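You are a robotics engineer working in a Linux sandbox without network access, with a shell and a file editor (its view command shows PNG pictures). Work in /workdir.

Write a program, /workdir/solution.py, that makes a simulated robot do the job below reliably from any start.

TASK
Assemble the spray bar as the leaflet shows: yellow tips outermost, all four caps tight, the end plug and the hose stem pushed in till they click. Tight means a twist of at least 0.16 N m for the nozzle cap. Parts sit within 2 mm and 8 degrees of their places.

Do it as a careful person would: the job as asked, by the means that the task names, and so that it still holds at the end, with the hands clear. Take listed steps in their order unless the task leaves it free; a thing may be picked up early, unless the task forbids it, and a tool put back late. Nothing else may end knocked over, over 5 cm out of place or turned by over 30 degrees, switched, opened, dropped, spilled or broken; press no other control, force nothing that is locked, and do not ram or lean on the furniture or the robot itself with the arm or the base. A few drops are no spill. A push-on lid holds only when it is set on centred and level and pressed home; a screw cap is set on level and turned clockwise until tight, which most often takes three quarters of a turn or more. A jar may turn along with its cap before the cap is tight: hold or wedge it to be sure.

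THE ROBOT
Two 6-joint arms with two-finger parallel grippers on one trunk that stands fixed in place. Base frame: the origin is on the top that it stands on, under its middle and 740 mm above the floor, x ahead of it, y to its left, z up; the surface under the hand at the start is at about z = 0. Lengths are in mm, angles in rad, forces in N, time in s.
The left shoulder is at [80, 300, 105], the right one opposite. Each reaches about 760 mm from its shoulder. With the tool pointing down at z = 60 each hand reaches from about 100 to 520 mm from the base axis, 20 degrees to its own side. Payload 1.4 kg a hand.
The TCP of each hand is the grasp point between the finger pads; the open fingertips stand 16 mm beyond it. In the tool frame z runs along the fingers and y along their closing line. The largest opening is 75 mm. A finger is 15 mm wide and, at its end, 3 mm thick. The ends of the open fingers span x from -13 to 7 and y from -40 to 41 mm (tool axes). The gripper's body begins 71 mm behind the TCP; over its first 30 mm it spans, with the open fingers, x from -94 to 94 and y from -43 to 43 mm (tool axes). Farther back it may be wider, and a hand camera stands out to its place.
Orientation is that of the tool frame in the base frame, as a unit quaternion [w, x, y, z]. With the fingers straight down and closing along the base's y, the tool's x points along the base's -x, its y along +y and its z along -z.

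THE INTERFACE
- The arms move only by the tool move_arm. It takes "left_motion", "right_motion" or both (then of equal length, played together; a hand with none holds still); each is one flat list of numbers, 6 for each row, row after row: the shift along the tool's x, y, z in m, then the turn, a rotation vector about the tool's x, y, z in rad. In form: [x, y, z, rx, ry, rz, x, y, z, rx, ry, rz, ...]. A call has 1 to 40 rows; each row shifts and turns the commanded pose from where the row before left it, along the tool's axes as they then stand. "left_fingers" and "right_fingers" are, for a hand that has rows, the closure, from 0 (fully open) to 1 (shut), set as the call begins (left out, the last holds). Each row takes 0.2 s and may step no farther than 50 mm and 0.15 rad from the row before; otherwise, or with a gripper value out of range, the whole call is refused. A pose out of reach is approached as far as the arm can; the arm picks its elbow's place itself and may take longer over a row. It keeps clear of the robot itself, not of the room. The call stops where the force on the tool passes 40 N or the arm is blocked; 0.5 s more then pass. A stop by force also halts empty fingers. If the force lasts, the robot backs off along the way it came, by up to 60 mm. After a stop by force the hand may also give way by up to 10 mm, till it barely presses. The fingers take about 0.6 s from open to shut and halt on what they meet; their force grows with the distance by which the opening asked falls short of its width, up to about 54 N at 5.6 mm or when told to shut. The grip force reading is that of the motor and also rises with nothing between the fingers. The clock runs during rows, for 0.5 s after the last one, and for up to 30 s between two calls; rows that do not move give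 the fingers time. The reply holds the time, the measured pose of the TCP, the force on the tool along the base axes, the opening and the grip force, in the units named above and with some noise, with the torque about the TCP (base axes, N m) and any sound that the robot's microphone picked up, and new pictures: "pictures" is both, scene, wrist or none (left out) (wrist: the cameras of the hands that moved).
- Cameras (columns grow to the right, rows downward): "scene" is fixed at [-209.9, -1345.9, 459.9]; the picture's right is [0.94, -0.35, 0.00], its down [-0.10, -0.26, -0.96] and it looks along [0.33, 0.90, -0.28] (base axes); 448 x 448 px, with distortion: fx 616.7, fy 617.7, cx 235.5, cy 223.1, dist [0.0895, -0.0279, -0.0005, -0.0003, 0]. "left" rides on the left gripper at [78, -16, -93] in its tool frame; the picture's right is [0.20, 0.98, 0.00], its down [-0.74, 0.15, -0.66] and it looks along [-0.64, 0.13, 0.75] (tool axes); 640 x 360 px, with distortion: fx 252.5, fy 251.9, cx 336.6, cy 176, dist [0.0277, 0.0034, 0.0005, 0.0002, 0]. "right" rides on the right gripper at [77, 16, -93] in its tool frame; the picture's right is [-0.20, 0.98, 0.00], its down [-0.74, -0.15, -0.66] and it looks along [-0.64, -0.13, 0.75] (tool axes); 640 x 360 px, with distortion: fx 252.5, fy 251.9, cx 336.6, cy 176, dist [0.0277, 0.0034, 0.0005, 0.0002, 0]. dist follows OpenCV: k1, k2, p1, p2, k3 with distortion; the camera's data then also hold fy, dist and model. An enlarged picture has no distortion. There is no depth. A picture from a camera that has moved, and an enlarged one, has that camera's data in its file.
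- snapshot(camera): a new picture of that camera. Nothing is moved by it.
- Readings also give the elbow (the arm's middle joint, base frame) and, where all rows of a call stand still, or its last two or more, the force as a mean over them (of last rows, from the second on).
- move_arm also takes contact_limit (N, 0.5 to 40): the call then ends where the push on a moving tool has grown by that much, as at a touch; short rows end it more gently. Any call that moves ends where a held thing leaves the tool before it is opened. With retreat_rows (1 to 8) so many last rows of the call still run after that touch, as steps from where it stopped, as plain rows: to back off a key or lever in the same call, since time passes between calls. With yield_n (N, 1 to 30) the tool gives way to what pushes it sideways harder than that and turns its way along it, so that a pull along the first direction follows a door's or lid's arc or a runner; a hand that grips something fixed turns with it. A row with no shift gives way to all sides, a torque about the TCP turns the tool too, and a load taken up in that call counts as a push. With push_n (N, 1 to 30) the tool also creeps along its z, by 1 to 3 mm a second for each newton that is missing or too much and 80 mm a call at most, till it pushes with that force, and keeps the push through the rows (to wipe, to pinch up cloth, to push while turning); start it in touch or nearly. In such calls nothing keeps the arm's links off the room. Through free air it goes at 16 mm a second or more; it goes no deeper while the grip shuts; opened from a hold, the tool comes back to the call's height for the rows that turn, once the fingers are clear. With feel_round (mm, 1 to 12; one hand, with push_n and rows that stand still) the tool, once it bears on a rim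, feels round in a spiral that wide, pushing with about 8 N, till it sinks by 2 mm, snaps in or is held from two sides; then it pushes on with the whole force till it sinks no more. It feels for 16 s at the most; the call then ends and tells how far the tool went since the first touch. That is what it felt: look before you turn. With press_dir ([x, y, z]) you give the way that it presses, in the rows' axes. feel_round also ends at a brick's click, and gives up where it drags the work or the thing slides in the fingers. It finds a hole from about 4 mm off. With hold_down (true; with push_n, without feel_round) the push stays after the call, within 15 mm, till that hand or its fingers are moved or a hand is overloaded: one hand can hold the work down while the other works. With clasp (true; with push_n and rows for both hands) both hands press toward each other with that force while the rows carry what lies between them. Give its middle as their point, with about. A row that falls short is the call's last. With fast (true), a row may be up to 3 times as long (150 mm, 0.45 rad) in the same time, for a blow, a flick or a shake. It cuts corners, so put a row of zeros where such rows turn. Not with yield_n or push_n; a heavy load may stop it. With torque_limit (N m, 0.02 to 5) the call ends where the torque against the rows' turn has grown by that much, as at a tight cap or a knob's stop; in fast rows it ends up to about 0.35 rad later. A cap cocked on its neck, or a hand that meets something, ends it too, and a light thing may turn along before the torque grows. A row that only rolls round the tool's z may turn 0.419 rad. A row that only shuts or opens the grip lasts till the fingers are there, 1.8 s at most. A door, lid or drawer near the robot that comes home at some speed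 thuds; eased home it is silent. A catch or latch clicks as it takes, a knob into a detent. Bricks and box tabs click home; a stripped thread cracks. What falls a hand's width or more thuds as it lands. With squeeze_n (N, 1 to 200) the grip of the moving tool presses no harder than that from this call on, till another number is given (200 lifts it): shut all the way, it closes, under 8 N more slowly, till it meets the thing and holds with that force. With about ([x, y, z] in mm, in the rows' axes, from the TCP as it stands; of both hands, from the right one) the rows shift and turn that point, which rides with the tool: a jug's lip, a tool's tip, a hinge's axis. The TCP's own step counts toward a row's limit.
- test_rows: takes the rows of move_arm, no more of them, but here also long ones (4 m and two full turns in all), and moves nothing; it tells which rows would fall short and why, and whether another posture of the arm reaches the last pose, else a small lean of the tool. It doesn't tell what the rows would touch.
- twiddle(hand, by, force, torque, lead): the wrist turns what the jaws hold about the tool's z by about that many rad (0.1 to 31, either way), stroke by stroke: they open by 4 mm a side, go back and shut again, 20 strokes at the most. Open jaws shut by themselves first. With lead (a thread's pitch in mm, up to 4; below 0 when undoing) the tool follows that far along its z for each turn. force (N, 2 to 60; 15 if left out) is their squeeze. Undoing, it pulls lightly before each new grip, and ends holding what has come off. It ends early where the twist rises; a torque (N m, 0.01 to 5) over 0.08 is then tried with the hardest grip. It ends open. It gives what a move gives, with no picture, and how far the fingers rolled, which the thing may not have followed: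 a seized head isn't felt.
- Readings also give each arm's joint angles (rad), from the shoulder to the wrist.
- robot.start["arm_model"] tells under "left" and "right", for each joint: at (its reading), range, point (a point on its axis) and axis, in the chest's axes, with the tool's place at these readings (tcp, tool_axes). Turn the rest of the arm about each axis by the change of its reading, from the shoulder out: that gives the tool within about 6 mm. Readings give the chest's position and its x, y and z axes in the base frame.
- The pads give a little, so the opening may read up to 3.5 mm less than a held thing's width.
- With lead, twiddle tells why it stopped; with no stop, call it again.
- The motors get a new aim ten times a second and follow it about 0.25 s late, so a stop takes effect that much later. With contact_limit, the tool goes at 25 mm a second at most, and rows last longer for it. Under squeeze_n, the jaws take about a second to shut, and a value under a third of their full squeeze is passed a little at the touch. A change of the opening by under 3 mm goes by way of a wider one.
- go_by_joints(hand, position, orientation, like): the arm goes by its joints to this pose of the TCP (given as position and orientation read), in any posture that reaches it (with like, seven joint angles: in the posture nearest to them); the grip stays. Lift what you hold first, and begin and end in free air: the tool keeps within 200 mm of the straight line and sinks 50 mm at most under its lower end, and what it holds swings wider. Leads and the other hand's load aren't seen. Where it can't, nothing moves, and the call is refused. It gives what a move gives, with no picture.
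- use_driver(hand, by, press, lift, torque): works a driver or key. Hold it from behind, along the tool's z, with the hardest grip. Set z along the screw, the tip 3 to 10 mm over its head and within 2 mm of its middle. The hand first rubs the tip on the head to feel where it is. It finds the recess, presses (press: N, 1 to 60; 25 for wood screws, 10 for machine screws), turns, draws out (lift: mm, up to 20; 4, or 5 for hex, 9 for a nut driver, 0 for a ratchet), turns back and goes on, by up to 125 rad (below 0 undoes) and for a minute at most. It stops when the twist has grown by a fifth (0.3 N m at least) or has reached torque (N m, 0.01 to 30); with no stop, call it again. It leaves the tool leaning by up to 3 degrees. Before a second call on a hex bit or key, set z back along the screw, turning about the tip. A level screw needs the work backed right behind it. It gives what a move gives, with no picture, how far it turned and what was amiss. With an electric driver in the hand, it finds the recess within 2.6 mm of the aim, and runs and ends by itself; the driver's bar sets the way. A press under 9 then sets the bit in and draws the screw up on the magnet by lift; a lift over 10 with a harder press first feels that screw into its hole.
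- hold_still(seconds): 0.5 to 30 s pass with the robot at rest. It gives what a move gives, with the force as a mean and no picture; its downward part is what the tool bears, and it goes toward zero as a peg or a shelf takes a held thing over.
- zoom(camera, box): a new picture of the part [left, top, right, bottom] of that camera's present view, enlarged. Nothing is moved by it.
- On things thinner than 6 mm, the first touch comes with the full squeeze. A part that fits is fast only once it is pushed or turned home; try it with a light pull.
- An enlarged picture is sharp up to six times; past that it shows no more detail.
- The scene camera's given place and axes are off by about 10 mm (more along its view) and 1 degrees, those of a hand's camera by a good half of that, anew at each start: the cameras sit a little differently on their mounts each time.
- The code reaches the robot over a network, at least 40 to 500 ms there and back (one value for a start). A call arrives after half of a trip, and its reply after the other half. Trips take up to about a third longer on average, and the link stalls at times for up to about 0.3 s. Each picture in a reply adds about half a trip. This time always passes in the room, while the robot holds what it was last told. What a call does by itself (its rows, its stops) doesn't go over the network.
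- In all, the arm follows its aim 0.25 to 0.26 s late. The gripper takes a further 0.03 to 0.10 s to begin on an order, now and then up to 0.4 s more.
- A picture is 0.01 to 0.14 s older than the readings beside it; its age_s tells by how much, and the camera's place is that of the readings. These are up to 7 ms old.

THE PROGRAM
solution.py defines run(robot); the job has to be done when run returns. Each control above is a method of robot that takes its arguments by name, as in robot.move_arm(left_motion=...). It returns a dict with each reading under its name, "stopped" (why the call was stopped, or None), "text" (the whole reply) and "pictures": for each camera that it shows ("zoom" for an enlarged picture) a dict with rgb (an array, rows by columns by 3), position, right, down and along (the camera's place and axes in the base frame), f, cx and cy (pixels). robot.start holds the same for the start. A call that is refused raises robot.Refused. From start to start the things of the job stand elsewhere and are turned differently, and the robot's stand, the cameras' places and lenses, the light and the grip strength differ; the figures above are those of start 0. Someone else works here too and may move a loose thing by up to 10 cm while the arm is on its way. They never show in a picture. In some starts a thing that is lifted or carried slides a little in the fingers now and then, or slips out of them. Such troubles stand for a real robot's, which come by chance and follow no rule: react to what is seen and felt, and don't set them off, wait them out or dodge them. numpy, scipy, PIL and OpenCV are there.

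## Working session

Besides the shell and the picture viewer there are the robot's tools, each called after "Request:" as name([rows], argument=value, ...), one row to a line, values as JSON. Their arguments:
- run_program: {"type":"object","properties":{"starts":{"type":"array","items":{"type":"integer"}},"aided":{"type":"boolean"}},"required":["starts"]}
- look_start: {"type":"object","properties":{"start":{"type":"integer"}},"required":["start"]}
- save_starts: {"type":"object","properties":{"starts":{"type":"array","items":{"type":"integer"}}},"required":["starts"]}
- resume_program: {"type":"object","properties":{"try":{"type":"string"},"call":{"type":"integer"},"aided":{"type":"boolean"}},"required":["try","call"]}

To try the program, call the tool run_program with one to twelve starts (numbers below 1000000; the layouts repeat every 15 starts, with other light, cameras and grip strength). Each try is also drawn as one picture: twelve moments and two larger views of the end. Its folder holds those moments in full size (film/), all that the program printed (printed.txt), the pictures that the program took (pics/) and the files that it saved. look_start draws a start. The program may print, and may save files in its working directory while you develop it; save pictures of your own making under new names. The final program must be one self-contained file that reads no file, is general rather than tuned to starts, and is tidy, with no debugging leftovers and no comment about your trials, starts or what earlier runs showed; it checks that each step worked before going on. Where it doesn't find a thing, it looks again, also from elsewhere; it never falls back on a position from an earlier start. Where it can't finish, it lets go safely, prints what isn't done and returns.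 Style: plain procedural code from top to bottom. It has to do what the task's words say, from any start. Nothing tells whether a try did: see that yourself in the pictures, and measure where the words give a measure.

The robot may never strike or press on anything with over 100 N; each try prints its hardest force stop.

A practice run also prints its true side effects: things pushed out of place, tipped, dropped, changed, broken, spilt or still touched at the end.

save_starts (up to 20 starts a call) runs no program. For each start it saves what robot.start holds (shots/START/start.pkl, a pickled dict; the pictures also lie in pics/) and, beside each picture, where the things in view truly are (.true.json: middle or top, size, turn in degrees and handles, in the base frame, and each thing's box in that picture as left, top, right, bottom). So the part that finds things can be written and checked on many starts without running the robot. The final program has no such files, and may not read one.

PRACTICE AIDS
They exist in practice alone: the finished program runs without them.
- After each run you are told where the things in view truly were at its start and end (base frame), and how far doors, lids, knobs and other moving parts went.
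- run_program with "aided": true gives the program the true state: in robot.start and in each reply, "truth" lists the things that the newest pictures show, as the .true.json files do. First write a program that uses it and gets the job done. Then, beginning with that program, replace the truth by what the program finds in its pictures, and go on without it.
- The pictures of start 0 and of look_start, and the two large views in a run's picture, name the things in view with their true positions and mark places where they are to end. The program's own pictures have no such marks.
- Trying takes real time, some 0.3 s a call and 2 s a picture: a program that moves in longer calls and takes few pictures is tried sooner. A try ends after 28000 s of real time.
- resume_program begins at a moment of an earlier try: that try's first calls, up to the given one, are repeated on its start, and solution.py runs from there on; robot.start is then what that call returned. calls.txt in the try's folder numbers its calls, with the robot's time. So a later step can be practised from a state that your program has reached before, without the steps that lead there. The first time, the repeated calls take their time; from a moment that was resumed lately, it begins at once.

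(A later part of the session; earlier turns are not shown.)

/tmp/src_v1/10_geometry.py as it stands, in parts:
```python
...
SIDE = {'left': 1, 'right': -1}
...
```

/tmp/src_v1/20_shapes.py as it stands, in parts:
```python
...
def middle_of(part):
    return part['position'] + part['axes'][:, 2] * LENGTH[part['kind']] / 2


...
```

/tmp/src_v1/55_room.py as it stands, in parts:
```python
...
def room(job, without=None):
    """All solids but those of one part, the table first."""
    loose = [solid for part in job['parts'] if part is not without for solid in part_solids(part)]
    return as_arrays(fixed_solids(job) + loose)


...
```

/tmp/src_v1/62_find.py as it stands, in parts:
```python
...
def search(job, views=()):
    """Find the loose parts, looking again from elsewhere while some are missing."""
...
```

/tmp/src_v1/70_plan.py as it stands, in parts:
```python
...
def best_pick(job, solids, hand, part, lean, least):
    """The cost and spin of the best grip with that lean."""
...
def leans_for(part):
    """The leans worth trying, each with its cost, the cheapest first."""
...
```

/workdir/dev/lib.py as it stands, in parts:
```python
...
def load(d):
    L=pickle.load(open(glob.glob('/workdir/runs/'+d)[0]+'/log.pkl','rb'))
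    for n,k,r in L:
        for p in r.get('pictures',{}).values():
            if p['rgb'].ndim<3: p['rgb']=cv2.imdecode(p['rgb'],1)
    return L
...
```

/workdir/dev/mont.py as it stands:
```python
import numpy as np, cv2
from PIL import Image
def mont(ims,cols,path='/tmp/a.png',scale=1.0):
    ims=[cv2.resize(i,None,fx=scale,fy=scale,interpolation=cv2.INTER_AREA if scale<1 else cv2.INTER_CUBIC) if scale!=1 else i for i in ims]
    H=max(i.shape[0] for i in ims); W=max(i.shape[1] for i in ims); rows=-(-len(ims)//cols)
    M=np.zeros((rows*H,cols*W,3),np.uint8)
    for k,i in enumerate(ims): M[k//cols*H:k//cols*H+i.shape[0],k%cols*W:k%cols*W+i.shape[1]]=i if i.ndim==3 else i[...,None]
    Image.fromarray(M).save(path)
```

```bash
cd /workdir; cat src/65_identify.py; cat dev/simmoved.py dev/simplan.py; cat dev/build.sh
```

```text
# ---------------------------------------------------------------- a part seen from close by

def pointing(axis):
    """Axes whose z lies along a level axis, with y level too."""
    level = unit(np.cross(UP, axis))
    return np.c_[np.cross(level, unit(axis)), level, unit(axis)]


def silhouette(view, pieces):
    mask = np.zeros(view['size'], np.uint8)
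    for piece in pieces:
        cv2.fillConvexPoly(mask, np.int32(np.round(hull_of(view, piece)[1])), 1)
    return mask > view['hidden']


def overlap(a, b):
    return (a & b).sum() / max((a | b).sum(), 1)


def patch_near(view, colour, place, reach):
    """The mask and middle of the patch of that colour which lies nearest to the line of sight to a place."""
    least, most = SPOT[colour][1:]
    blobs = [blob for blob in colour_blobs(view)
             if blob['colour'] == colour and 0.5 * least < blob_size(view, blob, place[2]) < 1.1 * most]
    blob = min(blobs, key=lambda b: norm(on_level(view, b['pixel'], place[2]) - place), default=None)
    if blob is None or norm(on_level(view, blob['pixel'], place[2]) - place) > reach:
        return None, None
    mask = cv2.fillPoly(np.zeros(view['size'], np.uint8), [blob['contour']], 1) > view['hidden']
    return (mask, np.argwhere(mask).mean(0)[::-1]) if mask.any() else (None, None)


def mesh_evidence(view, position, axes):
    """The share of a filter's grey body that shows detail, which the bare table doesn't."""
    grey = cv2.GaussianBlur(view['rgb'].mean(2), (0, 0), 1.2)
    detail = np.hypot(*np.gradient(grey)) > 0.004
    body, ring = (silhouette(view, placed([piece], position, axes)) for piece in SHAPE['filter'])
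    body &= ~ndimage.binary_dilation(ring, iterations=8)
    return detail[body].sum() / (body.sum() + 50)


def orifice_fits(view, colour, position, axes):
    """Whether the dark orifice of a tip shows if its end faces the camera, and only then."""
    end = position + LENGTH['tip'] * axes[:, 2]
    facing = unit(view['place'] - end) @ axes[:, 2]
    middle, ring = (sample(tint(view, colour), project(view, end + round_piece((radius, 0), sides=8) @ axes.T))
                    for radius in (0.5, 2.5))
    return abs(facing) < 0.4 or (facing > 0) == (middle.min() < 0.5 * np.median(ring))


def coloured_pose(view, colour, place, hiding):
    """The pose of the coloured part near that place, standing or lying, or None."""
    mask, pixel = patch_near(view, colour, place, 35.)
    if mask is None:
        return None
    kind, shape, guesses, fits = KIND[colour], layers_of(colour)[0][0], [], []
    for axes in [axes for tilt in RESTING_TILTS[kind] for axes in attitudes_at(tilt, 16)]:
        middle = axes @ np.vstack(shape).mean(0)
        level = middle[2] - lowest_point(kind, axes)
        position = on_level(view, pixel, level) - middle
        for _ in range(3):
            drawn = cv2.moments(np.uint8(silhouette(view, placed(shape, position, axes))))
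            if drawn['m00']:
                centre = np.array([drawn['m10'], drawn['m01']]) / drawn['m00']
                position = position + on_level(view, pixel, level) - on_level(view, centre, level)
        guesses.append((overlap(mask, silhouette(view, placed(shape, position, axes))), position, axes))
    for _, position, axes in sorted(guesses, key=lambda guess: -guess[0])[:7]:
        loose = (0.005, 0.005, 0.001) if abs(axes[2, 2]) > 0.9 else (0.3, 0.02, 0.03)
        fit = fit_shape(view, layers_of(colour), position, axes, 5., loose, 3., hiding)
        fit['score'] = (fit['match'] + 2 * overlap(mask, silhouette(view, placed(shape, fit['position'], fit['axes'])))
                        - 0.01 * abs(fit['position'][2] - position[2]))
        if kind == 'filter':
            fit['score'] += 0.5 * mesh_evidence(view, fit['position'], fit['axes'])
        if kind == 'tip':
            fit['score'] += 0.4 * orifice_fits(view, colour, fit['position'], fit['axes'])
        fits.append(fit)
    return max(fits, key=lambda fit: fit['score'], default=None)


def with_wings(view, position, axes, hiding):
    """A cap's axes, turned about z till its wings lie where the picture shows them."""
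    body, dark = placed(SHAPE['cap'][:1], position, axes), tint(view, 'black')
    step = 0.8 * view['f'][0] / norm(position - view['place'])

    def contrast(turned):
        points, normals = outline(view, SHAPE['cap'][1:], position, turned, body + hiding, 3.)
        pixels = project(view, points @ turned.T + position)
        inner, outer = (sample(dark, pixels + side * step * normals) for side in (-1, 1))
        return np.clip(inner - outer - 0.06, -0.1, 0.1).sum()

    return max((axes @ rot_z(angle) for angle in np.arange(-HALF, HALF, 0.045)), key=contrast)


def cap_spots(view, place, hiding):
    """The three spots near a place where the outlines of a cap best meet sharp edges."""
    step = 0.8 * view['f'][0] / norm(place - view['place'])
    covered = cv2.dilate(np.uint8(silhouette(view, hiding)) | view['hidden'], np.ones((int(5 * step),) * 2))
    spots, score = table_grid(place, (20, 20), 1., 0), 0.
    for shape in (SHAPE['cap'][:1], CAP_HOLE):
        points, normals = outline(dict(view, hidden=0 * covered), shape, place, np.eye(3))
        pixels = project(view, spots[:, :, None] + points)
        inner, outer = (sample(tint(view, 'black'), pixels + side * step * normals) for side in (-1, 1))
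        fall = np.abs(inner - outer) if shape is CAP_HOLE else inner - outer
        free = in_picture(view, pixels) & (sample(covered, pixels) == 0)
        score += (np.clip(fall - 0.02, -0.03, 0.08) * free).sum(2) / max(len(points), 1)
    peaks = score == ndimage.maximum_filter(score, 7)
    return spots[peaks][np.argsort(-score[peaks])[:3]]


def cap_pose(view, place, hiding):
    """The pose of the cap near that place."""
    body = [(shape[:1], *rest) for shape, *rest in layers_of('black')]
    fits = [fit_shape(view, body, spot, np.eye(3), 4., 0.005, 2.5, hiding)
            for spot in cap_spots(view, place * [1, 1, 0], hiding)]
    fit = max(fits, key=lambda fit: fit['match'] * fit['seen'])
    axes = with_wings(view, fit['position'], fit['axes'], hiding)
    return fit_shape(view, layers_of('black'), fit['position'], axes, 2., (0.005, 0.005, 0.03), 1.5, hiding)


def own_fingers(job, view):
    hand = view['hand']
    return placed(finger_shape(job['reply'][hand + '_width']), *true_hand(hand, job['errors'][hand], view['q']))


def examine(job, hand, part):
    """Find how the part lies; tell whether it was there."""
    place, is_cap = middle_of(part), part['kind'] == 'cap'
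    around = place + (LENGTH[part['kind']] / 2 + 6) * np.vstack([np.eye(3), -np.eye(3)])
    view = view_past(job, hand, around, 16., place, part)
    fingers = own_fingers(job, view)
    fit = cap_pose(view, place, fingers) if is_cap else coloured_pose(view, part['colour'], place, fingers)
    show(view, 'examine', fit and [(layers_of(part['colour']), fit)])  # DEV
    note(' examined', fit and (fit['position'], fit['axes'][:, 2], round(fit['match'], 2)), truth_near(job, place))  # DEV
    if fit is None or fit['match'] < (0.62 if is_cap else 0.55):
        return False
    part.update(position=fit['position'], axes=fit['axes'], known=True)
    return True


def refit(job, hand, part, shift_sd=3.):
    """Measure again a part whose pose is nearly known; tell whether it was there."""
    layers = layers_of(part['colour'])
    if part['place'] is not None:
        shape, colour, _, high = layers[0]
        layers = [(shape, colour, {'tip': 5, 'plug': 13, 'stem': 13}.get(part['kind'], 0), high)]
    view = view_past(job, hand, body_of(part), 6., middle_of(part), part)
    loose = (0.004, 0.004, 0.15 if part['kind'] == 'cap' else 0.02)
    for reach in (3.5, 7.):
        fit = fit_shape(view, layers, part['position'], part['axes'], shift_sd, loose, reach, own_fingers(job, view))
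        if fit['match'] > 0.55:
            part.update(position=fit['position'], axes=fit['axes'])
            break
    show(view, 'refit', [(layers, fit)])  # DEV
    return fit['match'] > 0.55
import sys
exec(open('/workdir/dev/simplan.py').read().split("if __name__")[0])
def case(seed):
    rng=np.random.default_rng(seed); job=make(rng); k=rng.integers(14); order=[(c,p) for c,ps in STEPS for p in ps]
    for part,(c,pl) in zip(job['parts'][:k],order):
        g=goal_for(job,part['kind'],pl); part.update(position=g['position'],axes=g['axes'],place=pl)
    part=job['parts'][k]; kind=part['kind']; solids=[c[1:] for c in room(job,part)]; p0=middle_of(part)
    while True:
        a=rng.uniform(0,6.28); p=p0+rng.uniform(40,100)*np.array([np.cos(a),np.sin(a),0])
        tilt=RESTING_TILTS[kind][0]
        if kind=='filter' and rng.random()<0.7: tilt=1.41
        if kind=='tip' and rng.random()<0.7: tilt=1.82
        axes=rot_z(rng.uniform(0,6.28))@rot_y(tilt); part.update(position=resting_at(kind,p,axes),axes=axes)
        gap=distances(solids,body_of(part)).min()
        if gap>3 and min(norm(p[:2]-[60,y]) for y in(300,-300))<560 and norm(p[:2])>100: break
    return job,part,gap
def pickable(job,part,least):
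    solids=room(job,part)
    return any(best_pick(job,solids,h,part,lean,least)[0]<np.inf for c,lean in leans_for(part) for h in SIDE)
if __name__=='__main__':
  for seed in range(int(sys.argv[1]),int(sys.argv[2])):
    job,part,gap=case(seed)
    ok=next((l for l in (2.,0.,-2.) if pickable(job,part,l)),None)
    alone=ok is None and pickable(dict(job,parts=[p for p in job['parts'] if p['place'] is not None]),part,-2.)
    print(seed,part['kind'],'up' if is_upright(part) else 'lie',ok,alone,round(gap),'x,dy',(middle_of(part)-job['bar'][0]*[0,1,0])[:2].round(),'y',round(middle_of(part)[1]),part['axes'][:2,2].round(1),flush=True)
exec(open('/workdir/dev/lib.py').read())
out=pickle.load(open('/tmp/lay.pkl','rb'))
pool={}
for s,(bar,P) in out.items():
    for t in P: pool.setdefault(t['name'],[]).append((t['centre'][0],t['centre'][1]-bar[0][1]))
base=pickle.load(open('/workdir/runs/027_start41/job.pkl','rb'))
is_allowed=lambda job,hand,position,axes: position[0]>60 or abs(position[1])>200 or axes[0,2]<0.1
NAME={'filter':'tip filter','tip':'spray tip','cap':'nozzle cap','plug':'end plug','stem':'hose stem'}
def make(rng):
    by=rng.uniform(-350,350); job=dict(base,parts=[],misses=[],refused={h:[] for h in SIDE},held={h:None for h in SIDE})
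    job['errors']={h:base['errors'][h]*0+rng.normal(size=len(ERROR_SD))*ERROR_SD*0.7 for h in SIDE}
    job['bar']=(np.array([340,by,0.]),np.eye(3)); job['leaflet']=(np.array([rng.uniform(480,520),by+rng.uniform(-110,110),0]),rot_z(rng.uniform(-.18,.18))@rot_y(0.6))
    solids=[np.array(c) for c in zip(*fixed_solids(job)[1:])]
    for colour,places in STEPS:
        kind=KIND[colour]
        for _ in places:
            while True:
                x,dy=pool[NAME[kind]][rng.integers(len(pool[NAME[kind]]))]; p=np.array([x,by+dy,0])+np.r_[rng.normal(size=2)*12,0]
                f=min(norm(p[:2]-[60,y]) for y in(300,-300))
                if 95<f<545 and norm(p)>115 and all(norm(p[:2]-middle_of(q)[:2])>36 for q in job['parts']) and distances(solids,(p+8*UP)[None]).min()>(22 if kind in('filter','tip') else 30): break
            tilt=RESTING_TILTS[kind][0]
            if kind=='filter' and rng.random()<0.04: tilt=1.41
            if kind=='tip' and rng.random()<0.06: tilt=1.82
            axes=rot_z(rng.uniform(0,6.28))@rot_y(tilt)
            pos=(p-axes[:,2]*LENGTH[kind]/2)*[1,1,0]-lowest_point(kind,axes)*UP
            job['parts'].append(dict(kind=kind,colour=colour,position=pos,axes=axes,known=True,place=None))
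    return job
if __name__=='__main__':
  for seed in range(int(sys.argv[1]),int(sys.argv[2])):
    job=make(np.random.default_rng(seed)); rep=[]; t0=time.time()
    for colour,places in STEPS:
        for n in range(len(places)+8):
            free=open_places(job,colour,places)
            if not free: break
            part=max(loose_parts(job,colour),key=lambda p: abs(p['position'][1]-job['bar'][0][1])-200*len(misses_near(job,middle_of(p))))
            plan=plan_for(job,part,[goal_for(job,KIND[colour],pl) for pl in free])
            if not plan:
                rep.append(f"NONE {colour} {middle_of(part).round()} z{part['axes'][:,2].round(1)}"); job['misses'].append((middle_of(part),np.eye(3)))
                if len(misses_near(job,middle_of(part)))>1: part.update(place=free[0],position=goal_for(job,KIND[colour],free[0])['position'],axes=goal_for(job,KIND[colour],free[0])['axes'])
                continue
            g=plan['goal']
            if plan['cost']>11: rep.append(f"{colour} {plan['cost']:.0f} {middle_of(part)[:2].round()}{'' if is_upright(part) else 'L'}{'>t' if g['place'] is None else ''}")
            part.update(position=g['position'],axes=g['axes'],place=g['place'])
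        if open_places(job,colour,places): rep.append('LOOP '+colour)
    print(seed,'bar',round(job['bar'][0][1]),round(time.time()-t0),rep,flush=True)
#!/bin/bash
# usage: build.sh [experiment.py]
cd /workdir; python - "$1" <<'P'
import glob,re,sys
dev=sys.argv[1]
text='\n\n\n'.join(open(f).read().strip('\n') for f in sorted(glob.glob('src/*.py')))+'\n'
if dev: text+=open('dev/logger.py').read()+open(dev).read()
else: text=''.join(l for l in text.splitlines(True) if not l.rstrip().endswith('# DEV'))
compile(text,'s','exec'); open('solution.py','w').write(text); print(text.count('\n'),'lines')
P
```

```bash
cd /workdir; ls runs/035_start114 | head -20; grep -n -E "set in|aside|PLAN|laid|LOST|MISS" runs/035_start114/printed.txt | sed -n 1,200p | cut -c1-200 | awk 'NR>20' | head -70; cat dev/full.py; cat dev/logger.py | head -60
```

```text
calls.txt
dbg_001_023_examine.jpg
dbg_002_025_refit.jpg
dbg_003_027_refit.jpg
dbg_004_032_held.jpg
dbg_005_032_goal.jpg
dbg_006_034_held.jpg
dbg_007_034_goal.jpg
dbg_008_036_held.jpg
dbg_009_036_goal.jpg
dbg_010_038_held.jpg
dbg_011_038_goal.jpg
dbg_012_043_refit.jpg
dbg_013_046_examine.jpg
dbg_014_048_refit.jpg
dbg_015_050_refit.jpg
dbg_016_052_refit.jpg
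dbg_017_057_held.jpg
dbg_018_057_goal.jpg
dbg_019_059_held.jpg


import pickle, traceback, time
np.set_printoptions(precision=1, suppress=True, linewidth=250, legacy='1.25')
class Log:
    def __init__(s,robot): s.r=robot; s.log=[('start',{},robot.start)]; s.start=robot.start; s.Refused=robot.Refused; s.truth=robot.start.get('truth',[])
    def __getattr__(s,n):
        f=getattr(s.r,n)
        def g(**k):
            r=f(**k); keep=dict(r)
            if 'pictures' in r: keep['pictures']={c:dict(p,rgb=cv2.imencode('.jpg',p['rgb'],[cv2.IMWRITE_JPEG_QUALITY,97,cv2.IMWRITE_JPEG_SAMPLING_FACTOR,cv2.IMWRITE_JPEG_SAMPLING_FACTOR_444])[1]) for c,p in r['pictures'].items()}
            if r.get('truth'): s.truth=r['truth']
            s.log.append((n,k,keep))
            ex=[l for l in r['text'].split('\n') if n=='move_arm' and not l.startswith(('left_','right_','left joints','right joints','chest','time_s'))]
            if ex: note('   >>',[l[:130] for l in ex])
            return r
        return g
def slim(job): return {k:v for k,v in job.items() if k not in ('robot','reply','views')}
def truth_near(job,p):
    T=[t for t in job['robot'].truth if norm(np.array(t['centre'])-p)<35]
    return [(t['name'][-6:],[round(c) for c in t['centre']],t['tilt']) for t in T]
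def main(job): assemble(job); report(job)
def run(robot):
    robot=Log(robot); JOB[0]=dict(robot=robot); job=new_job(robot); JOB[0]=job
    try: main(job)
    except Exception: print(traceback.format_exc()[-1200:])
    finally:
        pickle.dump(robot.log,open('log.pkl','wb')); pickle.dump(slim(job),open('job.pkl','wb')); pickle.dump(FITS,open('fits.pkl','wb'))
SHOWN=[0]; JOB=[None]; FITS=[]
def note(*a): open('notes.txt','a').write('%d '%(len(JOB[0]['robot'].log)-1)+' '.join(str(x) for x in a)+'\n')
def show(view,name,fits,hiding=()):
    im=np.ascontiguousarray(np.clip(view['rgb']**0.8*255,0,255).astype(np.uint8)); t=''
    if 'hidden' in view: cv2.drawContours(im,cv2.findContours(view['hidden'],cv2.RETR_LIST,cv2.CHAIN_APPROX_SIMPLE)[0],-1,(0,255,255),1)
    for layers,fit in fits or []:
        t+=' %.2f'%fit['match']
        for k,(sh,col,lo,hi) in enumerate(layers):
            p,_=outline(view,sh,fit['position'],fit['axes'],list(hiding)+[q for l in layers[k+1:] for q in placed(l[0],fit['position'],fit['axes'])]); p=p[(p[:,2]>=lo)&(p[:,2]<=hi)]
            for u in project(view,p@fit['axes'].T+fit['position']): cv2.circle(im,tuple(np.round(u*8).astype(int).tolist()),12,(255,0,255),-1,cv2.LINE_AA,3)
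    n=len(JOB[0]['robot'].log)-1
    FITS.append(dict(i=n,name=name,colours=[l[1] for l in fits[0][0]] if fits else None,fit=fits[0][1] if fits else None,hiding=[np.float32(h) for h in hiding],place=view['place'],axes=view['axes'],
                     hidden=cv2.imencode('.png',view['hidden'])[1] if 'hidden' in view else None))
    cv2.putText(im,'%d %s%s'%(n,name,t),(5,25),0,0.9,(255,0,255),2); SHOWN[0]+=1
    cv2.imwrite('dbg_%03d_%03d_%s.jpg'%(SHOWN[0],n,name),im[...,::-1],[cv2.IMWRITE_JPEG_QUALITY,80])
```

```bash
cd /workdir; cat > dev/setin.py <<'P'
import glob,re,sys,collections
rows=[]
for f in sorted(sum((glob.glob('runs/'+g+'/printed.txt') for g in sys.argv[1:]),[])):
    L=open(f).read().splitlines(); kind=None; seq=[]
    for i,l in enumerate(L):
        m=re.search(r'PLAN (\w+).*\((\S+), .(\w+)., (\S+), (\S+),',l)
        if 'PLAN' in l:
            kind=l.split('PLAN')[1].split()[0]; pl=l
        if 'set in' in l:
            seq.append(l.split('set in')[1].strip())
        elif seq:
            rows.append((f.split('/')[1],kind,seq,pl)); seq=[]
c=collections.Counter()
for f,k,s,pl in rows:
    last=float(s[-1].split()[0]); c[k,len(s),last>3]+=1
    if last>3: print(f,k,s,pl[-110:])
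print(sorted(c.items()))
P
python dev/setin.py '03[0-5]_*' '029_*' | cut -c1-330
```

```text
[]
```

```bash
cd /workdir; sed -i 's#/printed.txt#/notes.txt#' dev/setin.py; python dev/setin.py '03[0-5]_*' '029_*' '028_*' | cut -c1-330; grep -n -E "set in|aside|PLAN|laid|LOST|MISS" runs/035_start114/notes.txt | cut -c1-190 | awk 'NR>22' | head -44
```

```text
035_start109 black ['7.3 [  1.1   1.2 -21.1] [1.7, 0.9, 4.6]', '6.8 [  1.3   1.2 -21.6] [1.6, 0.7, 10.9]'] 6 PLAN black [ 382.9 -294.5   -0.6] [0. 0. 1.] (2.5, 'right', 2.88, 0.15, 1, array([338.2, -97.7,  73.5])) 1.7
035_start110 black ['3.6 [  1.4   0.6 -25.6] [2.2, -2.3, 2.7]', '3.5 [  1.3   0.8 -25.7] [2.8, -2.5, 5.2]'] 212 PLAN black [234.5 249.3  -1.6] [0. 0. 1.] (3.0, 'left', 0.0, 0.3, 3, array([341.4, -40.6,  73.5])) 2.8
035_start113 yellow ['4.5 [ 2.2 -1.8 -7.8] [-1.4, 1.5, 3.0]'] PLAN yellow [281.6  55.3  10.8] [ 0.8  0.5 -0.2] (7.9, 'left', 0.0, 1.24, 3, array([339.1, -91.9,  78. ])) 0.4
035_start113 yellow ['6.1 [ 1.1 -0.9 -8.3] [-0.4, 0.0, 0.9]'] PLAN yellow [281.6  55.3  10.8] [ 0.8  0.5 -0.2] (7.9, 'left', 0.0, 1.24, 3, array([339.1, -91.9,  78. ])) 0.4
035_start113 yellow ['4.6 [ 0.5 -1.  -6.3] [-1.8, 1.2, 3.5]'] PLAN yellow [281.6  55.3  10.8] [ 0.8  0.5 -0.2] (7.9, 'left', 0.0, 1.24, 3, array([339.1, -91.9,  78. ])) 0.4
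035_start114 yellow ['5.2 [ 0.2  1.7 -3.3] [2.2, 1.1, 4.0]'] 0 PLAN yellow [ 309.7 -224.6    0. ] [0. 0. 1.] (4.5, 'right', 0.26, 0.6, 3, array([340.5,  54.2,  78. ])) 1.4
035_start114 yellow ['4.4 [ 0.4  0.7 -5.7] [0.8, 1.0, 1.7]'] 0 PLAN yellow [ 309.7 -224.6    0. ] [0. 0. 1.] (4.5, 'right', 0.26, 0.6, 3, array([340.5,  54.2,  78. ])) 1.4
035_start114 yellow ['4.4 [-0.6  0.7 -5.9] [0.5, -0.4, 3.5]'] 0 PLAN yellow [ 309.7 -224.6    0. ] [0. 0. 1.] (4.5, 'right', 0.26, 0.6, 3, array([340.5,  54.2,  78. ])) 1.4
[(('black', 1, False), 33), (('black', 2, False), 2), (('black', 2, True), 2), (('black', 3, False), 1), (('green', 1, False), 36), (('green', 2, False), 4), (('red', 1, False), 18), (('yellow', 1, False), 18), (('yellow', 1, True), 6), (('yellow', 2, False), 1)]
82:134   aside [-0.7 -2.9  0. ] gap 20.4 askew 0.2 facing 0.81
85:136   aside [-0.5 -0.4  0. ] gap 5.8 askew 0.9 facing 0.78
86:137   set in 0.8 [  0.4  -0.1 -11. ] [1.9, 0.4, 3.2]
88:140 PLAN yellow [ 309.7 -224.6    0. ] [0. 0. 1.] (4.5, 'right', 0.26, 0.6, 3, array([340.5,  54.2,  78. ])) 1.4
95:152   aside [ 0.1 -3.   0. ] gap 23.9 askew 0.2 facing 0.55
98:154   aside [ 1.1 -1.2  0. ] gap 4.8 askew 0.3 facing 0.47
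101:156   aside [-0.4 -0.3  0. ] gap 2.6 askew 0.6 facing 0.46
102:157   set in 5.2 [ 0.2  1.7 -3.3] [2.2, 1.1, 4.0]
105:160   aside [-0.2  0.6  0. ] gap 4.1 askew 0.4 facing 0.47
106:161   set in 4.4 [ 0.4  0.7 -5.7] [0.8, 1.0, 1.7]
109:164   aside [-1.5 -1.3  0. ] gap 7.3 askew 0.1 facing 0.48
112:166   aside [1.2 0.2 0. ] gap 9.9 askew 0.3 facing 0.5
115:168   aside [-0.3  1.   0. ] gap 4.5 askew 0.2 facing 0.47
118:170   aside [ 0.  -1.2  0. ] gap 4.3 askew 0.2 facing 0.47
119:171   set in 4.4 [-0.6  0.7 -5.9] [0.5, -0.4, 3.5]
120:173 MISS
121:180 laid down [409.5 180.5   0.9] [0. 0. 1.]
122:180 PLAN yellow [409.5 180.5   0.9] [0. 0. 1.] (1.9, 'left', 1.05, 0.15, 3, array([340.5,  54.2,  78. ])) 1.5
124:184 PLAN yellow [408.9 180.5  -1.8] [ 0. -0.  1.] (1.9, 'left', 6.02, 0.15, 3, array([340.5,  54.2,  78. ])) 1.6
126:187 MISS
127:187 LOST None
134:208 PLAN yellow [333.3 117.1   0. ] [0. 0. 1.] (3.9, 'left', 4.97, 0.6, 3, array([340.5,  54.2,  78. ])) 1.8
136:289 PLAN yellow [343.  121.7   9.7] [-0.7 -0.6 -0.2] None 39.3
138:365 PLAN yellow [342.4 122.5   9.2] [-0.7 -0.6 -0.2] None 31.5
140:436 PLAN yellow [342.6 122.3   9.2] [-0.7 -0.6 -0.2] None 30.9
142:507 PLAN yellow [342.3 122.5   9.3] [-0.7 -0.6 -0.2] None 32.7
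144:578 PLAN yellow [342.5 122.6   9.4] [-0.7 -0.6 -0.2] None 31.5
146:649 PLAN yellow [342.5 122.6   9.4] [-0.7 -0.6 -0.2] None 31.7
148:720 PLAN yellow [342.7 122.6   9.1] [-0.7 -0.6 -0.2] None 30.6
150:791 PLAN yellow [342.5 122.2   9.3] [-0.7 -0.6 -0.2] None 29.9
152:862 PLAN yellow [342.3 122.5   9.3] [-0.7 -0.6 -0.2] None 32.3
154:933 PLAN yellow [342.6 122.4   9.3] [-0.7 -0.6 -0.2] None 31.2
156:1004 PLAN yellow [342.6 122.3   9.2] [-0.7 -0.6 -0.2] None 31.7
158:1075 PLAN yellow [342.3 122.2   9.2] [-0.7 -0.6 -0.2] None 31.3
160:1146 PLAN yellow [342.6 122.3   9.2] [-0.7 -0.6 -0.2] None 32.3
162:1217 PLAN yellow [342.6 122.4   9.3] [-0.7 -0.6 -0.2] None 28.8
164:1288 PLAN yellow [342.3 122.6   9.3] [-0.7 -0.6 -0.2] None 29.1
166:1359 PLAN yellow [342.5 122.6   9.6] [-0.7 -0.6 -0.2] None 29.0
168:1430 PLAN yellow [342.4 122.5   9.3] [-0.7 -0.6 -0.2] None 26.6
170:1501 PLAN yellow [342.3 122.4   9.2] [-0.7 -0.6 -0.2] None 29.3
172:1572 PLAN yellow [342.1 122.3   9.3] [-0.7 -0.6 -0.2] None 26.5
174:1643 PLAN yellow [342.4 122.3   9.3] [-0.7 -0.6 -0.2] None 25.6
```

```bash
cd /workdir; cat dev/lib.py; cat > /tmp/t1.py <<'P'
exec(open('/workdir/dev/lib.py').read())
job=pickle.load(open('/workdir/runs/035_start114/job.pkl','rb'))
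print(job['bar'],job['leaflet'][0])
for p in job['parts']: print(p['colour'],middle_of(p).round(),p['known'],p['place'],p['axes'][:,2].round(2))
print(len(job['misses']),{h:len(v) for h,v in job['refused'].items()})
P
python /tmp/t1.py
```

```text
import glob,pickle,sys,time
sys.path.insert(0,'/workdir/dev')
for f in sorted(glob.glob('/workdir/src/*.py')): exec(compile(open(f).read(),f,'exec'))
from mont import mont
np.set_printoptions(precision=2, suppress=True, linewidth=170)
def note(*a): pass
def show(*a): pass
def truth_near(*a): pass
def load(d):
    L=pickle.load(open(glob.glob('/workdir/runs/'+d)[0]+'/log.pkl','rb'))
    for n,k,r in L:
        for p in r.get('pictures',{}).values():
            if p['rgb'].ndim<3: p['rgb']=cv2.imdecode(p['rgb'],1)
    return L
def rawview(p,white=None):
    rgb=p['rgb']; white=white_of(rgb) if white is None else white
    return dict(size=rgb.shape[:2],rgb=rgb.astype(np.float32)*np.float32(0.6/white),white=white,place=np.array(p['position'],float),axes=Rotation.from_matrix(np.array([p['right'],p['down'],p['along']],float).T).as_matrix(),
        f=np.array([p['f'],p.get('fy',p['f'])],float),centre=np.array([p['cx'],p['cy']],float),dist=np.array(p.get('dist',np.zeros(5)),float),cache={})
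def img(v): return np.ascontiguousarray(np.clip(v['rgb']*255,0,255).astype(np.uint8))
def draw(im,v,shape,p,R,col=(255,0,255),hiding=(),k=1):
    pts,_=outline(v,shape,p,R,hiding)
    for u in project(v,pts@R.T+p): cv2.circle(im,tuple(np.round(((u+.5)*k-.5)*8).astype(int)),8,col,-1,cv2.LINE_AA,3)
    return im
def frame(axis,spin=0.):
    z=unit(axis); x=np.cross([0,1.,0],z) if abs(z[2])>0.9 else np.cross(UP,z); x=unit(x)
    return np.c_[x,np.cross(z,x),z]@rot_z(spin)
def views(L):
    out=[]; wh={}
    for i,(n,k,r) in enumerate(L):
        for c,p in r.get('pictures',{}).items():
            h=k['camera'] if c=='zoom' else c
            if h=='scene': continue
            v=rawview(p,wh.get(h) if c=='zoom' else None); wh[h]=v['white']
            R=v['axes']@camera_axes(h).T; v['qcam']=inverse(h,v['place']-R@CAMERA_PLACE[h],R,-0.05)
            if c!='zoom': v['qtool']=inverse(h,*read_pose(r,h),-0.05)
            v.update(hand=h,i=i,zoom=c=='zoom',truth=r.get('truth'),p=p); out.append(v)
    return out
def truths(L):
    T={}
    for n,k,r in L:
        for t in r.get('truth',[]): T[tuple(t['centre'])]=t
    return list(T.values())
def survey_views(s):
    L=load(f'00[78]_start{s}'); V=[v for v in views(L) if not v['zoom'] and v['qcam'] is not None and v['i']<=19]
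    for v in V: v['q']=v['qcam']; v['slopes']=camera_slopes(v['hand'],v['q'])
    return L,V
def mosaic(V,z,xs,ys):
    G=np.stack(np.meshgrid(xs,ys,indexing='ij')+[np.full((len(xs),len(ys)),z)],-1) if False else np.dstack([*np.meshgrid(xs,ys,indexing='ij'),np.full((len(xs),len(ys)),float(z))])
    S=[]
    for h in SIDE:
        W=[v for v in V if v['hand']==h]; fm=cv2.dilate((np.percentile([v['rgb'].mean(2) for v in W],80,axis=0)<0.42).astype(np.uint8),np.ones((9,9)))
        for v in W:
            u=project(v,G).astype(np.float32); im=cv2.remap(v['rgb'],u[...,0],u[...,1],cv2.INTER_LINEAR)
            d=G-v['place']; ok=in_picture(v,u)&(cv2.remap(fm,u[...,0],u[...,1],cv2.INTER_NEAREST)==0)&((d@v['axes'][:,2])>30)&(-d[...,2]/np.linalg.norm(d,axis=2)>0.6)
            im[~ok]=np.nan; S.append(im)
    import warnings; warnings.simplefilter('ignore')
    return np.nan_to_num(np.nanmedian(S,0))
def mapped(s):
    L,V=survey_views(s); S=[x for v in V for x in spots_of(v)]
    job=dict(errors=rough_errors(V,S),prior={h:(np.zeros(len(ERROR_SD)),ERROR_SD.copy()) for h in SIDE}); settle_views(job['errors'],V)
    job['marks']=[mark_of(g) for g in gather(S) if len(g)>1]
    adjust(job,3); job['m']=[measure_mount(job,h,V) for h in SIDE]; adjust(job,6); settle_views(job['errors'],V)
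    return L,V,job
def loadjob(d,idx=None):
    L=load(d); job=pickle.load(open(glob.glob('/workdir/runs/'+d)[0]+'/job.pkl','rb')); V=[]
    job.setdefault('mount',{h:(CAMERA_PLACE[h],camera_axes(h)) for h in SIDE}); job.setdefault('misses',[]); job.setdefault('refused',{h:[] for h in SIDE})
    for i,(n,k,r) in enumerate(L):
        if idx is not None and i not in idx: continue
        for c,p in r.get('pictures',{}).items():
            h=k['camera'] if c=='zoom' else c
            if h=='scene': continue
            v=view_of(job,h,p,job['lens'][h]['white'] if c=='zoom' else None); v.update(i=i,zoom=c=='zoom'); V.append(v)
    return L,V,job
def label(im,t): cv2.putText(im,str(t),(5,22),0,0.7,(255,0,255),2); return im
def joint_fit(W,make,p0,pos,axes,free_sd,view_sd=0.3,iters=5,reach=3):
    """make(params)->layers; shared position + per-view shift"""
    from scipy.optimize import least_squares
    p=np.array(p0,float); n=len(p); pos=np.array(pos,float); off=np.zeros((len(W),3))
    def sd(h,P):
        e=np.roll(h,-1,0)-h; l=np.linalg.norm(e,axis=1,keepdims=True); k=l[:,0]>1e-6; nn=np.c_[e[:,1],-e[:,0]][k]/l[k]; return (P@nn.T-(h[k]*nn).sum(1)).max(1)
    for it in range(iters):
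        Ed=[]
        for v,o in zip(W,off):
            sc=v['f'][0]/((pos-v['place'])@v['axes'][:,2]); e=[]
            for sh,col,lo,hi in make(p):
                pt,nr=outline(v,sh,pos+o,axes); k=(pt[:,2]>=lo)&(pt[:,2]<=hi); pt,nr=pt[k],nr[k]
                if len(pt)==0: e.append(np.zeros((0,2))); continue
                u=project(v,pt@axes.T+pos+o); of,fl=find_edges(tint(v,col),u,nr,max(reach*0.55**it,0.6)*sc); k=fl>0.25*np.percentile(fl,70)
                e.append((u+nr*of[:,None])[k])
            Ed.append((sc,e))
        def res(x):
            out=[(x[:n]-p0)/free_sd,x[n+3:]/view_sd]; Ly=make(x[:n])
            for j,(v,(sc,e)) in enumerate(zip(W,Ed)):
                P=x[n:n+3]+x[n+3+3*j:n+6+3*j]
                for (sh,*_),ee in zip(Ly,e):
                    if len(ee): out.append(np.min([sd(hull_of(v,pc@axes.T+P)[1],ee) for pc in sh],0)/sc/0.1)
            return np.concatenate(out)
        o=least_squares(res,np.r_[p,pos,off.ravel()],loss='soft_l1',f_scale=1.0+2*(it<2),max_nfev=8,diff_step=None); p=o.x[:n]; pos=o.x[n:n+3]; off=o.x[n+3:].reshape(-1,3)
    ims=[]
    for v,o_ in zip(W,off):
        im=img(v)
        for sh,*_ in make(p): draw(im,v,sh,pos+o_,axes)
        ims.append(im)
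    return p,pos,off,ims,np.median(abs(o.fun))*0.1
def drawbox(im,v,c,R,lo,hi,col=(255,0,255),k=1):
    P=box_piece(*zip(lo,hi))@R.T+c
    for i in range(8):
        for j in (1,2,4):
            if not i&j:
                X=np.linspace(P[i],P[i|j],12)
                if ((X-v['place'])@v['axes'][:,2]).min()>20: cv2.polylines(im,[np.round(((project(v,X)+.5)*k-.5)*8).astype(np.int32)],False,col,1,cv2.LINE_AA,3)
(array([339.86, -62.76,   0.  ]), array([[ 1.  ,  0.01,  0.  ],
       [-0.01,  1.  ,  0.  ],
       [ 0.  ,  0.  ,  1.  ]])) [498.45  39.74   0.  ]
green [ 340. -100.   70.] True 1 [ 0. -0.  1.]
green [342.  53.  68.] True 3 [0. 0. 1.]
green [ 340. -178.   70.] True 0 [0. 0. 1.]
green [342. -25.  68.] True 2 [0. 0. 1.]
yellow [ 340. -178.   89.] True 0 [ 0. -0.  1.]
yellow [335. 116.   7.] True None [-0.75 -0.62 -0.23]
red [291. 112.  10.] False None [0. 0. 1.]
red [ 128. -378.   10.] False None [0. 0. 1.]
black [118. -41.  11.] False None [0. 0. 1.]
black [394. 111.  11.] False None [0. 0. 1.]
black [ 158. -455.   11.] False None [0. 0. 1.]
black [218. 237.  11.] False None [0. 0. 1.]
orange [304. 192.  10.] False None [1. 0. 0.]
blue [ 358. -254.   11.] False None [1. 0. 0.]
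22 {'left': 5, 'right': 4}
```

```bash
cd /workdir; ls runs/035_start114/dbg* | tail -30 | head -14; ls runs/035_start114 | grep -v dbg; nproc; cat dev/m.py
```

```text
runs/035_start114/dbg_064_164_goal.jpg
runs/035_start114/dbg_065_166_held.jpg
runs/035_start114/dbg_066_166_goal.jpg
runs/035_start114/dbg_067_168_held.jpg
runs/035_start114/dbg_068_168_goal.jpg
runs/035_start114/dbg_069_170_held.jpg
runs/035_start114/dbg_070_170_goal.jpg
runs/035_start114/dbg_071_184_examine.jpg
runs/035_start114/dbg_072_187_examine.jpg
runs/035_start114/dbg_073_211_examine.jpg
runs/035_start114/dbg_074_292_examine.jpg
runs/035_start114/dbg_075_368_examine.jpg
runs/035_start114/dbg_076_439_examine.jpg
runs/035_start114/dbg_077_510_examine.jpg
calls.txt
film
film.png
fits.pkl
job.pkl
log.pkl
notes.txt
pics
printed.txt
solution.py
2
import sys,glob,cv2,numpy as np
# m.py cols run:sel,sel run:sel ...   (sel = call number, call range a-b, or name; 'n.name' for both)
n=int(sys.argv[1]); sel=[]
for arg in sys.argv[2:]:
    run,what=arg.split(':'); fs=sorted(glob.glob(glob.glob('/workdir/runs/'+run)[0]+'/dbg_*.jpg'))
    for a in what.split(','):
        num,_,name=a.partition('.') if a[0].isdigit() else ('0-9999','',a)
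        lo,_,hi=num.partition('-')
        sel+=[f for f in fs if int(lo)<=int(f.split('dbg_')[1].split('_')[1])<=int(hi or lo) and name in f.split('dbg_')[1]]
w=min(1500//n,500); h=w*9//16
ims=[cv2.resize(cv2.imread(f),(w,h),interpolation=cv2.INTER_AREA) for f in sel]
while len(ims)%n: ims.append(np.zeros((h,w,3),np.uint8))
cv2.imwrite('/tmp/m.png',np.vstack([np.hstack(ims[i:i+n]) for i in range(0,len(ims),n)])); print(len(sel))
```

```bash
cd /workdir; cat > /tmp/t1.py <<'P'
exec(open('/workdir/dev/lib.py').read())
job=pickle.load(open('/workdir/runs/035_start114/job.pkl','rb'))
is_allowed=lambda *a: True
part=job['parts'][5]; job['misses']=[]
for name,j in (('all',job),('alone',dict(job,parts=[p for p in job['parts'] if p['place'] is not None]))):
  for least in (-2,-4,-6):
    solids=room(j,part)
    print(name,least,[(h,round(lean,2),np.round(best_pick(j,solids,h,part,lean,least),2)) for c,lean in leans_for(part) for h in SIDE if best_pick(j,solids,h,part,lean,least)[0]<np.inf])
P
python /tmp/t1.py; python dev/m.py 2 035_start114:211,292
```

```text
all -2 []
all -4 [('left', -1.66, array([18.91,  3.67])), ('left', -1.46, array([18.94,  3.67])), ('left', -1.91, array([13.03,  3.4 ])), ('left', -1.26, array([21.94,  3.67])), ('left', -2.11, array([11.47,  3.14])), ('left', -2.26, array([10.91,  3.14])), ('left', -2.39, array([16.05,  3.4 ]))]
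all -6 [('left', -1.66, array([18.91,  3.67])), ('right', -1.66, array([37.88,  2.62])), ('left', -1.46, array([18.94,  3.67])), ('left', -1.91, array([13.03,  3.4 ])), ('left', 1.71, array([26.17,  0.52])), ('left', -1.26, array([21.94,  3.67])), ('left', -2.11, array([11.47,  3.14])), ('left', 1.51, array([26.32,  0.26])), ('left', -2.26, array([10.91,  3.14])), ('left', 1.36, array([34.04,  0.26])), ('left', -2.39, array([16.05,  3.4 ]))]
alone -2 []
alone -4 [('left', -1.66, array([18.91,  3.67])), ('left', -1.46, array([18.94,  3.67])), ('left', -1.91, array([13.03,  3.4 ])), ('left', -1.26, array([21.94,  3.67])), ('left', -2.11, array([11.47,  3.14])), ('left', -2.26, array([10.91,  3.14])), ('left', -2.39, array([16.05,  3.4 ]))]
alone -6 [('left', -1.66, array([18.91,  3.67])), ('right', -1.66, array([37.88,  2.62])), ('left', -1.46, array([18.94,  3.67])), ('left', -1.91, array([13.03,  3.4 ])), ('left', 1.71, array([26.17,  0.52])), ('left', -1.26, array([21.94,  3.67])), ('left', -2.11, array([11.47,  3.14])), ('left', 1.51, array([26.32,  0.26])), ('left', -2.26, array([10.91,  3.14])), ('left', 1.36, array([34.04,  0.26])), ('left', -2.39, array([16.05,  3.4 ]))]
2
```

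View /tmp/m.png

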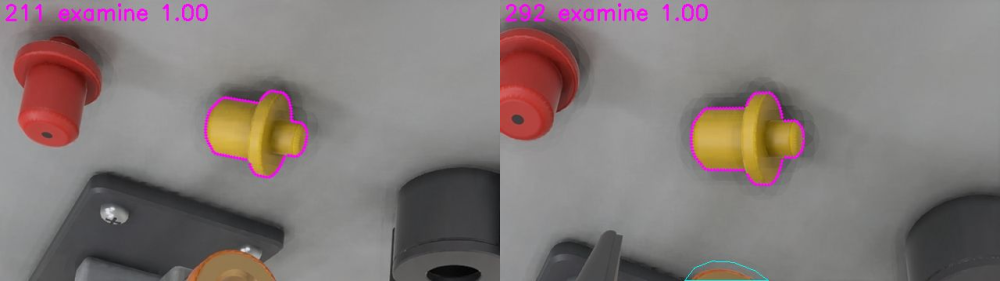

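```bash
cd /workdir; ls -t /tmp/*.txt /tmp/*.log /tmp/*.out 2>/dev/null | head; grep -h None /tmp/mv*.txt /tmp/moved* /tmp/sm* 2>/dev/null | head -30
```

```text
/tmp/moved0.txt
/tmp/sp0.txt
/tmp/sp1.txt
56 plug lie None False 8 x,dy [348. 150.] y 308 [ 1.  -0.1]
89 tip lie None False 10 x,dy [338. 149.] y 202 [ 0.8 -0.5]
106 cap up None False 6 x,dy [144. -36.] y 302 [0. 0.]
208 stem lie None False 8 x,dy [ 336. -147.] y 171 [-0.9 -0.3]
217 tip up None False 6 x,dy [327. 143.] y 394 [0. 0.]
223 tip lie None False 10 x,dy [182.  69.] y 340 [0.9 0.2]
329 stem lie None False 16 x,dy [ 325. -179.] y -362 [ 0.8 -0.6]
342 stem lie None False 9 x,dy [ 321. -155.] y -86 [ 0.8 -0.6]
501 tip lie None True 5 x,dy [414.  33.] y 380 [-1.  0.]
580 cap up None False 6 x,dy [327. 145.] y -173 [0. 0.]
722 filter lie None False 17 x,dy [357. 171.] y 150 [ 0.7 -0.7]
729 tip up None False 8 x,dy [ 345. -158.] y -47 [0. 0.]
1043 tip lie None False 10 x,dy [351. 152.] y -81 [ 0.5 -0.8]
1063 filter lie None False 9 x,dy [ 340. -162.] y 161 [0.5 0.8]
1134 cap up None False 10 x,dy [149. 270.] y 285 [0. 0.]
1177 plug lie None False 15 x,dy [353. 179.] y -41 [ 0.5 -0.9]
1199 filter lie None True 9 x,dy [316. 152.] y 485 [-0.7 -0.7]
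```

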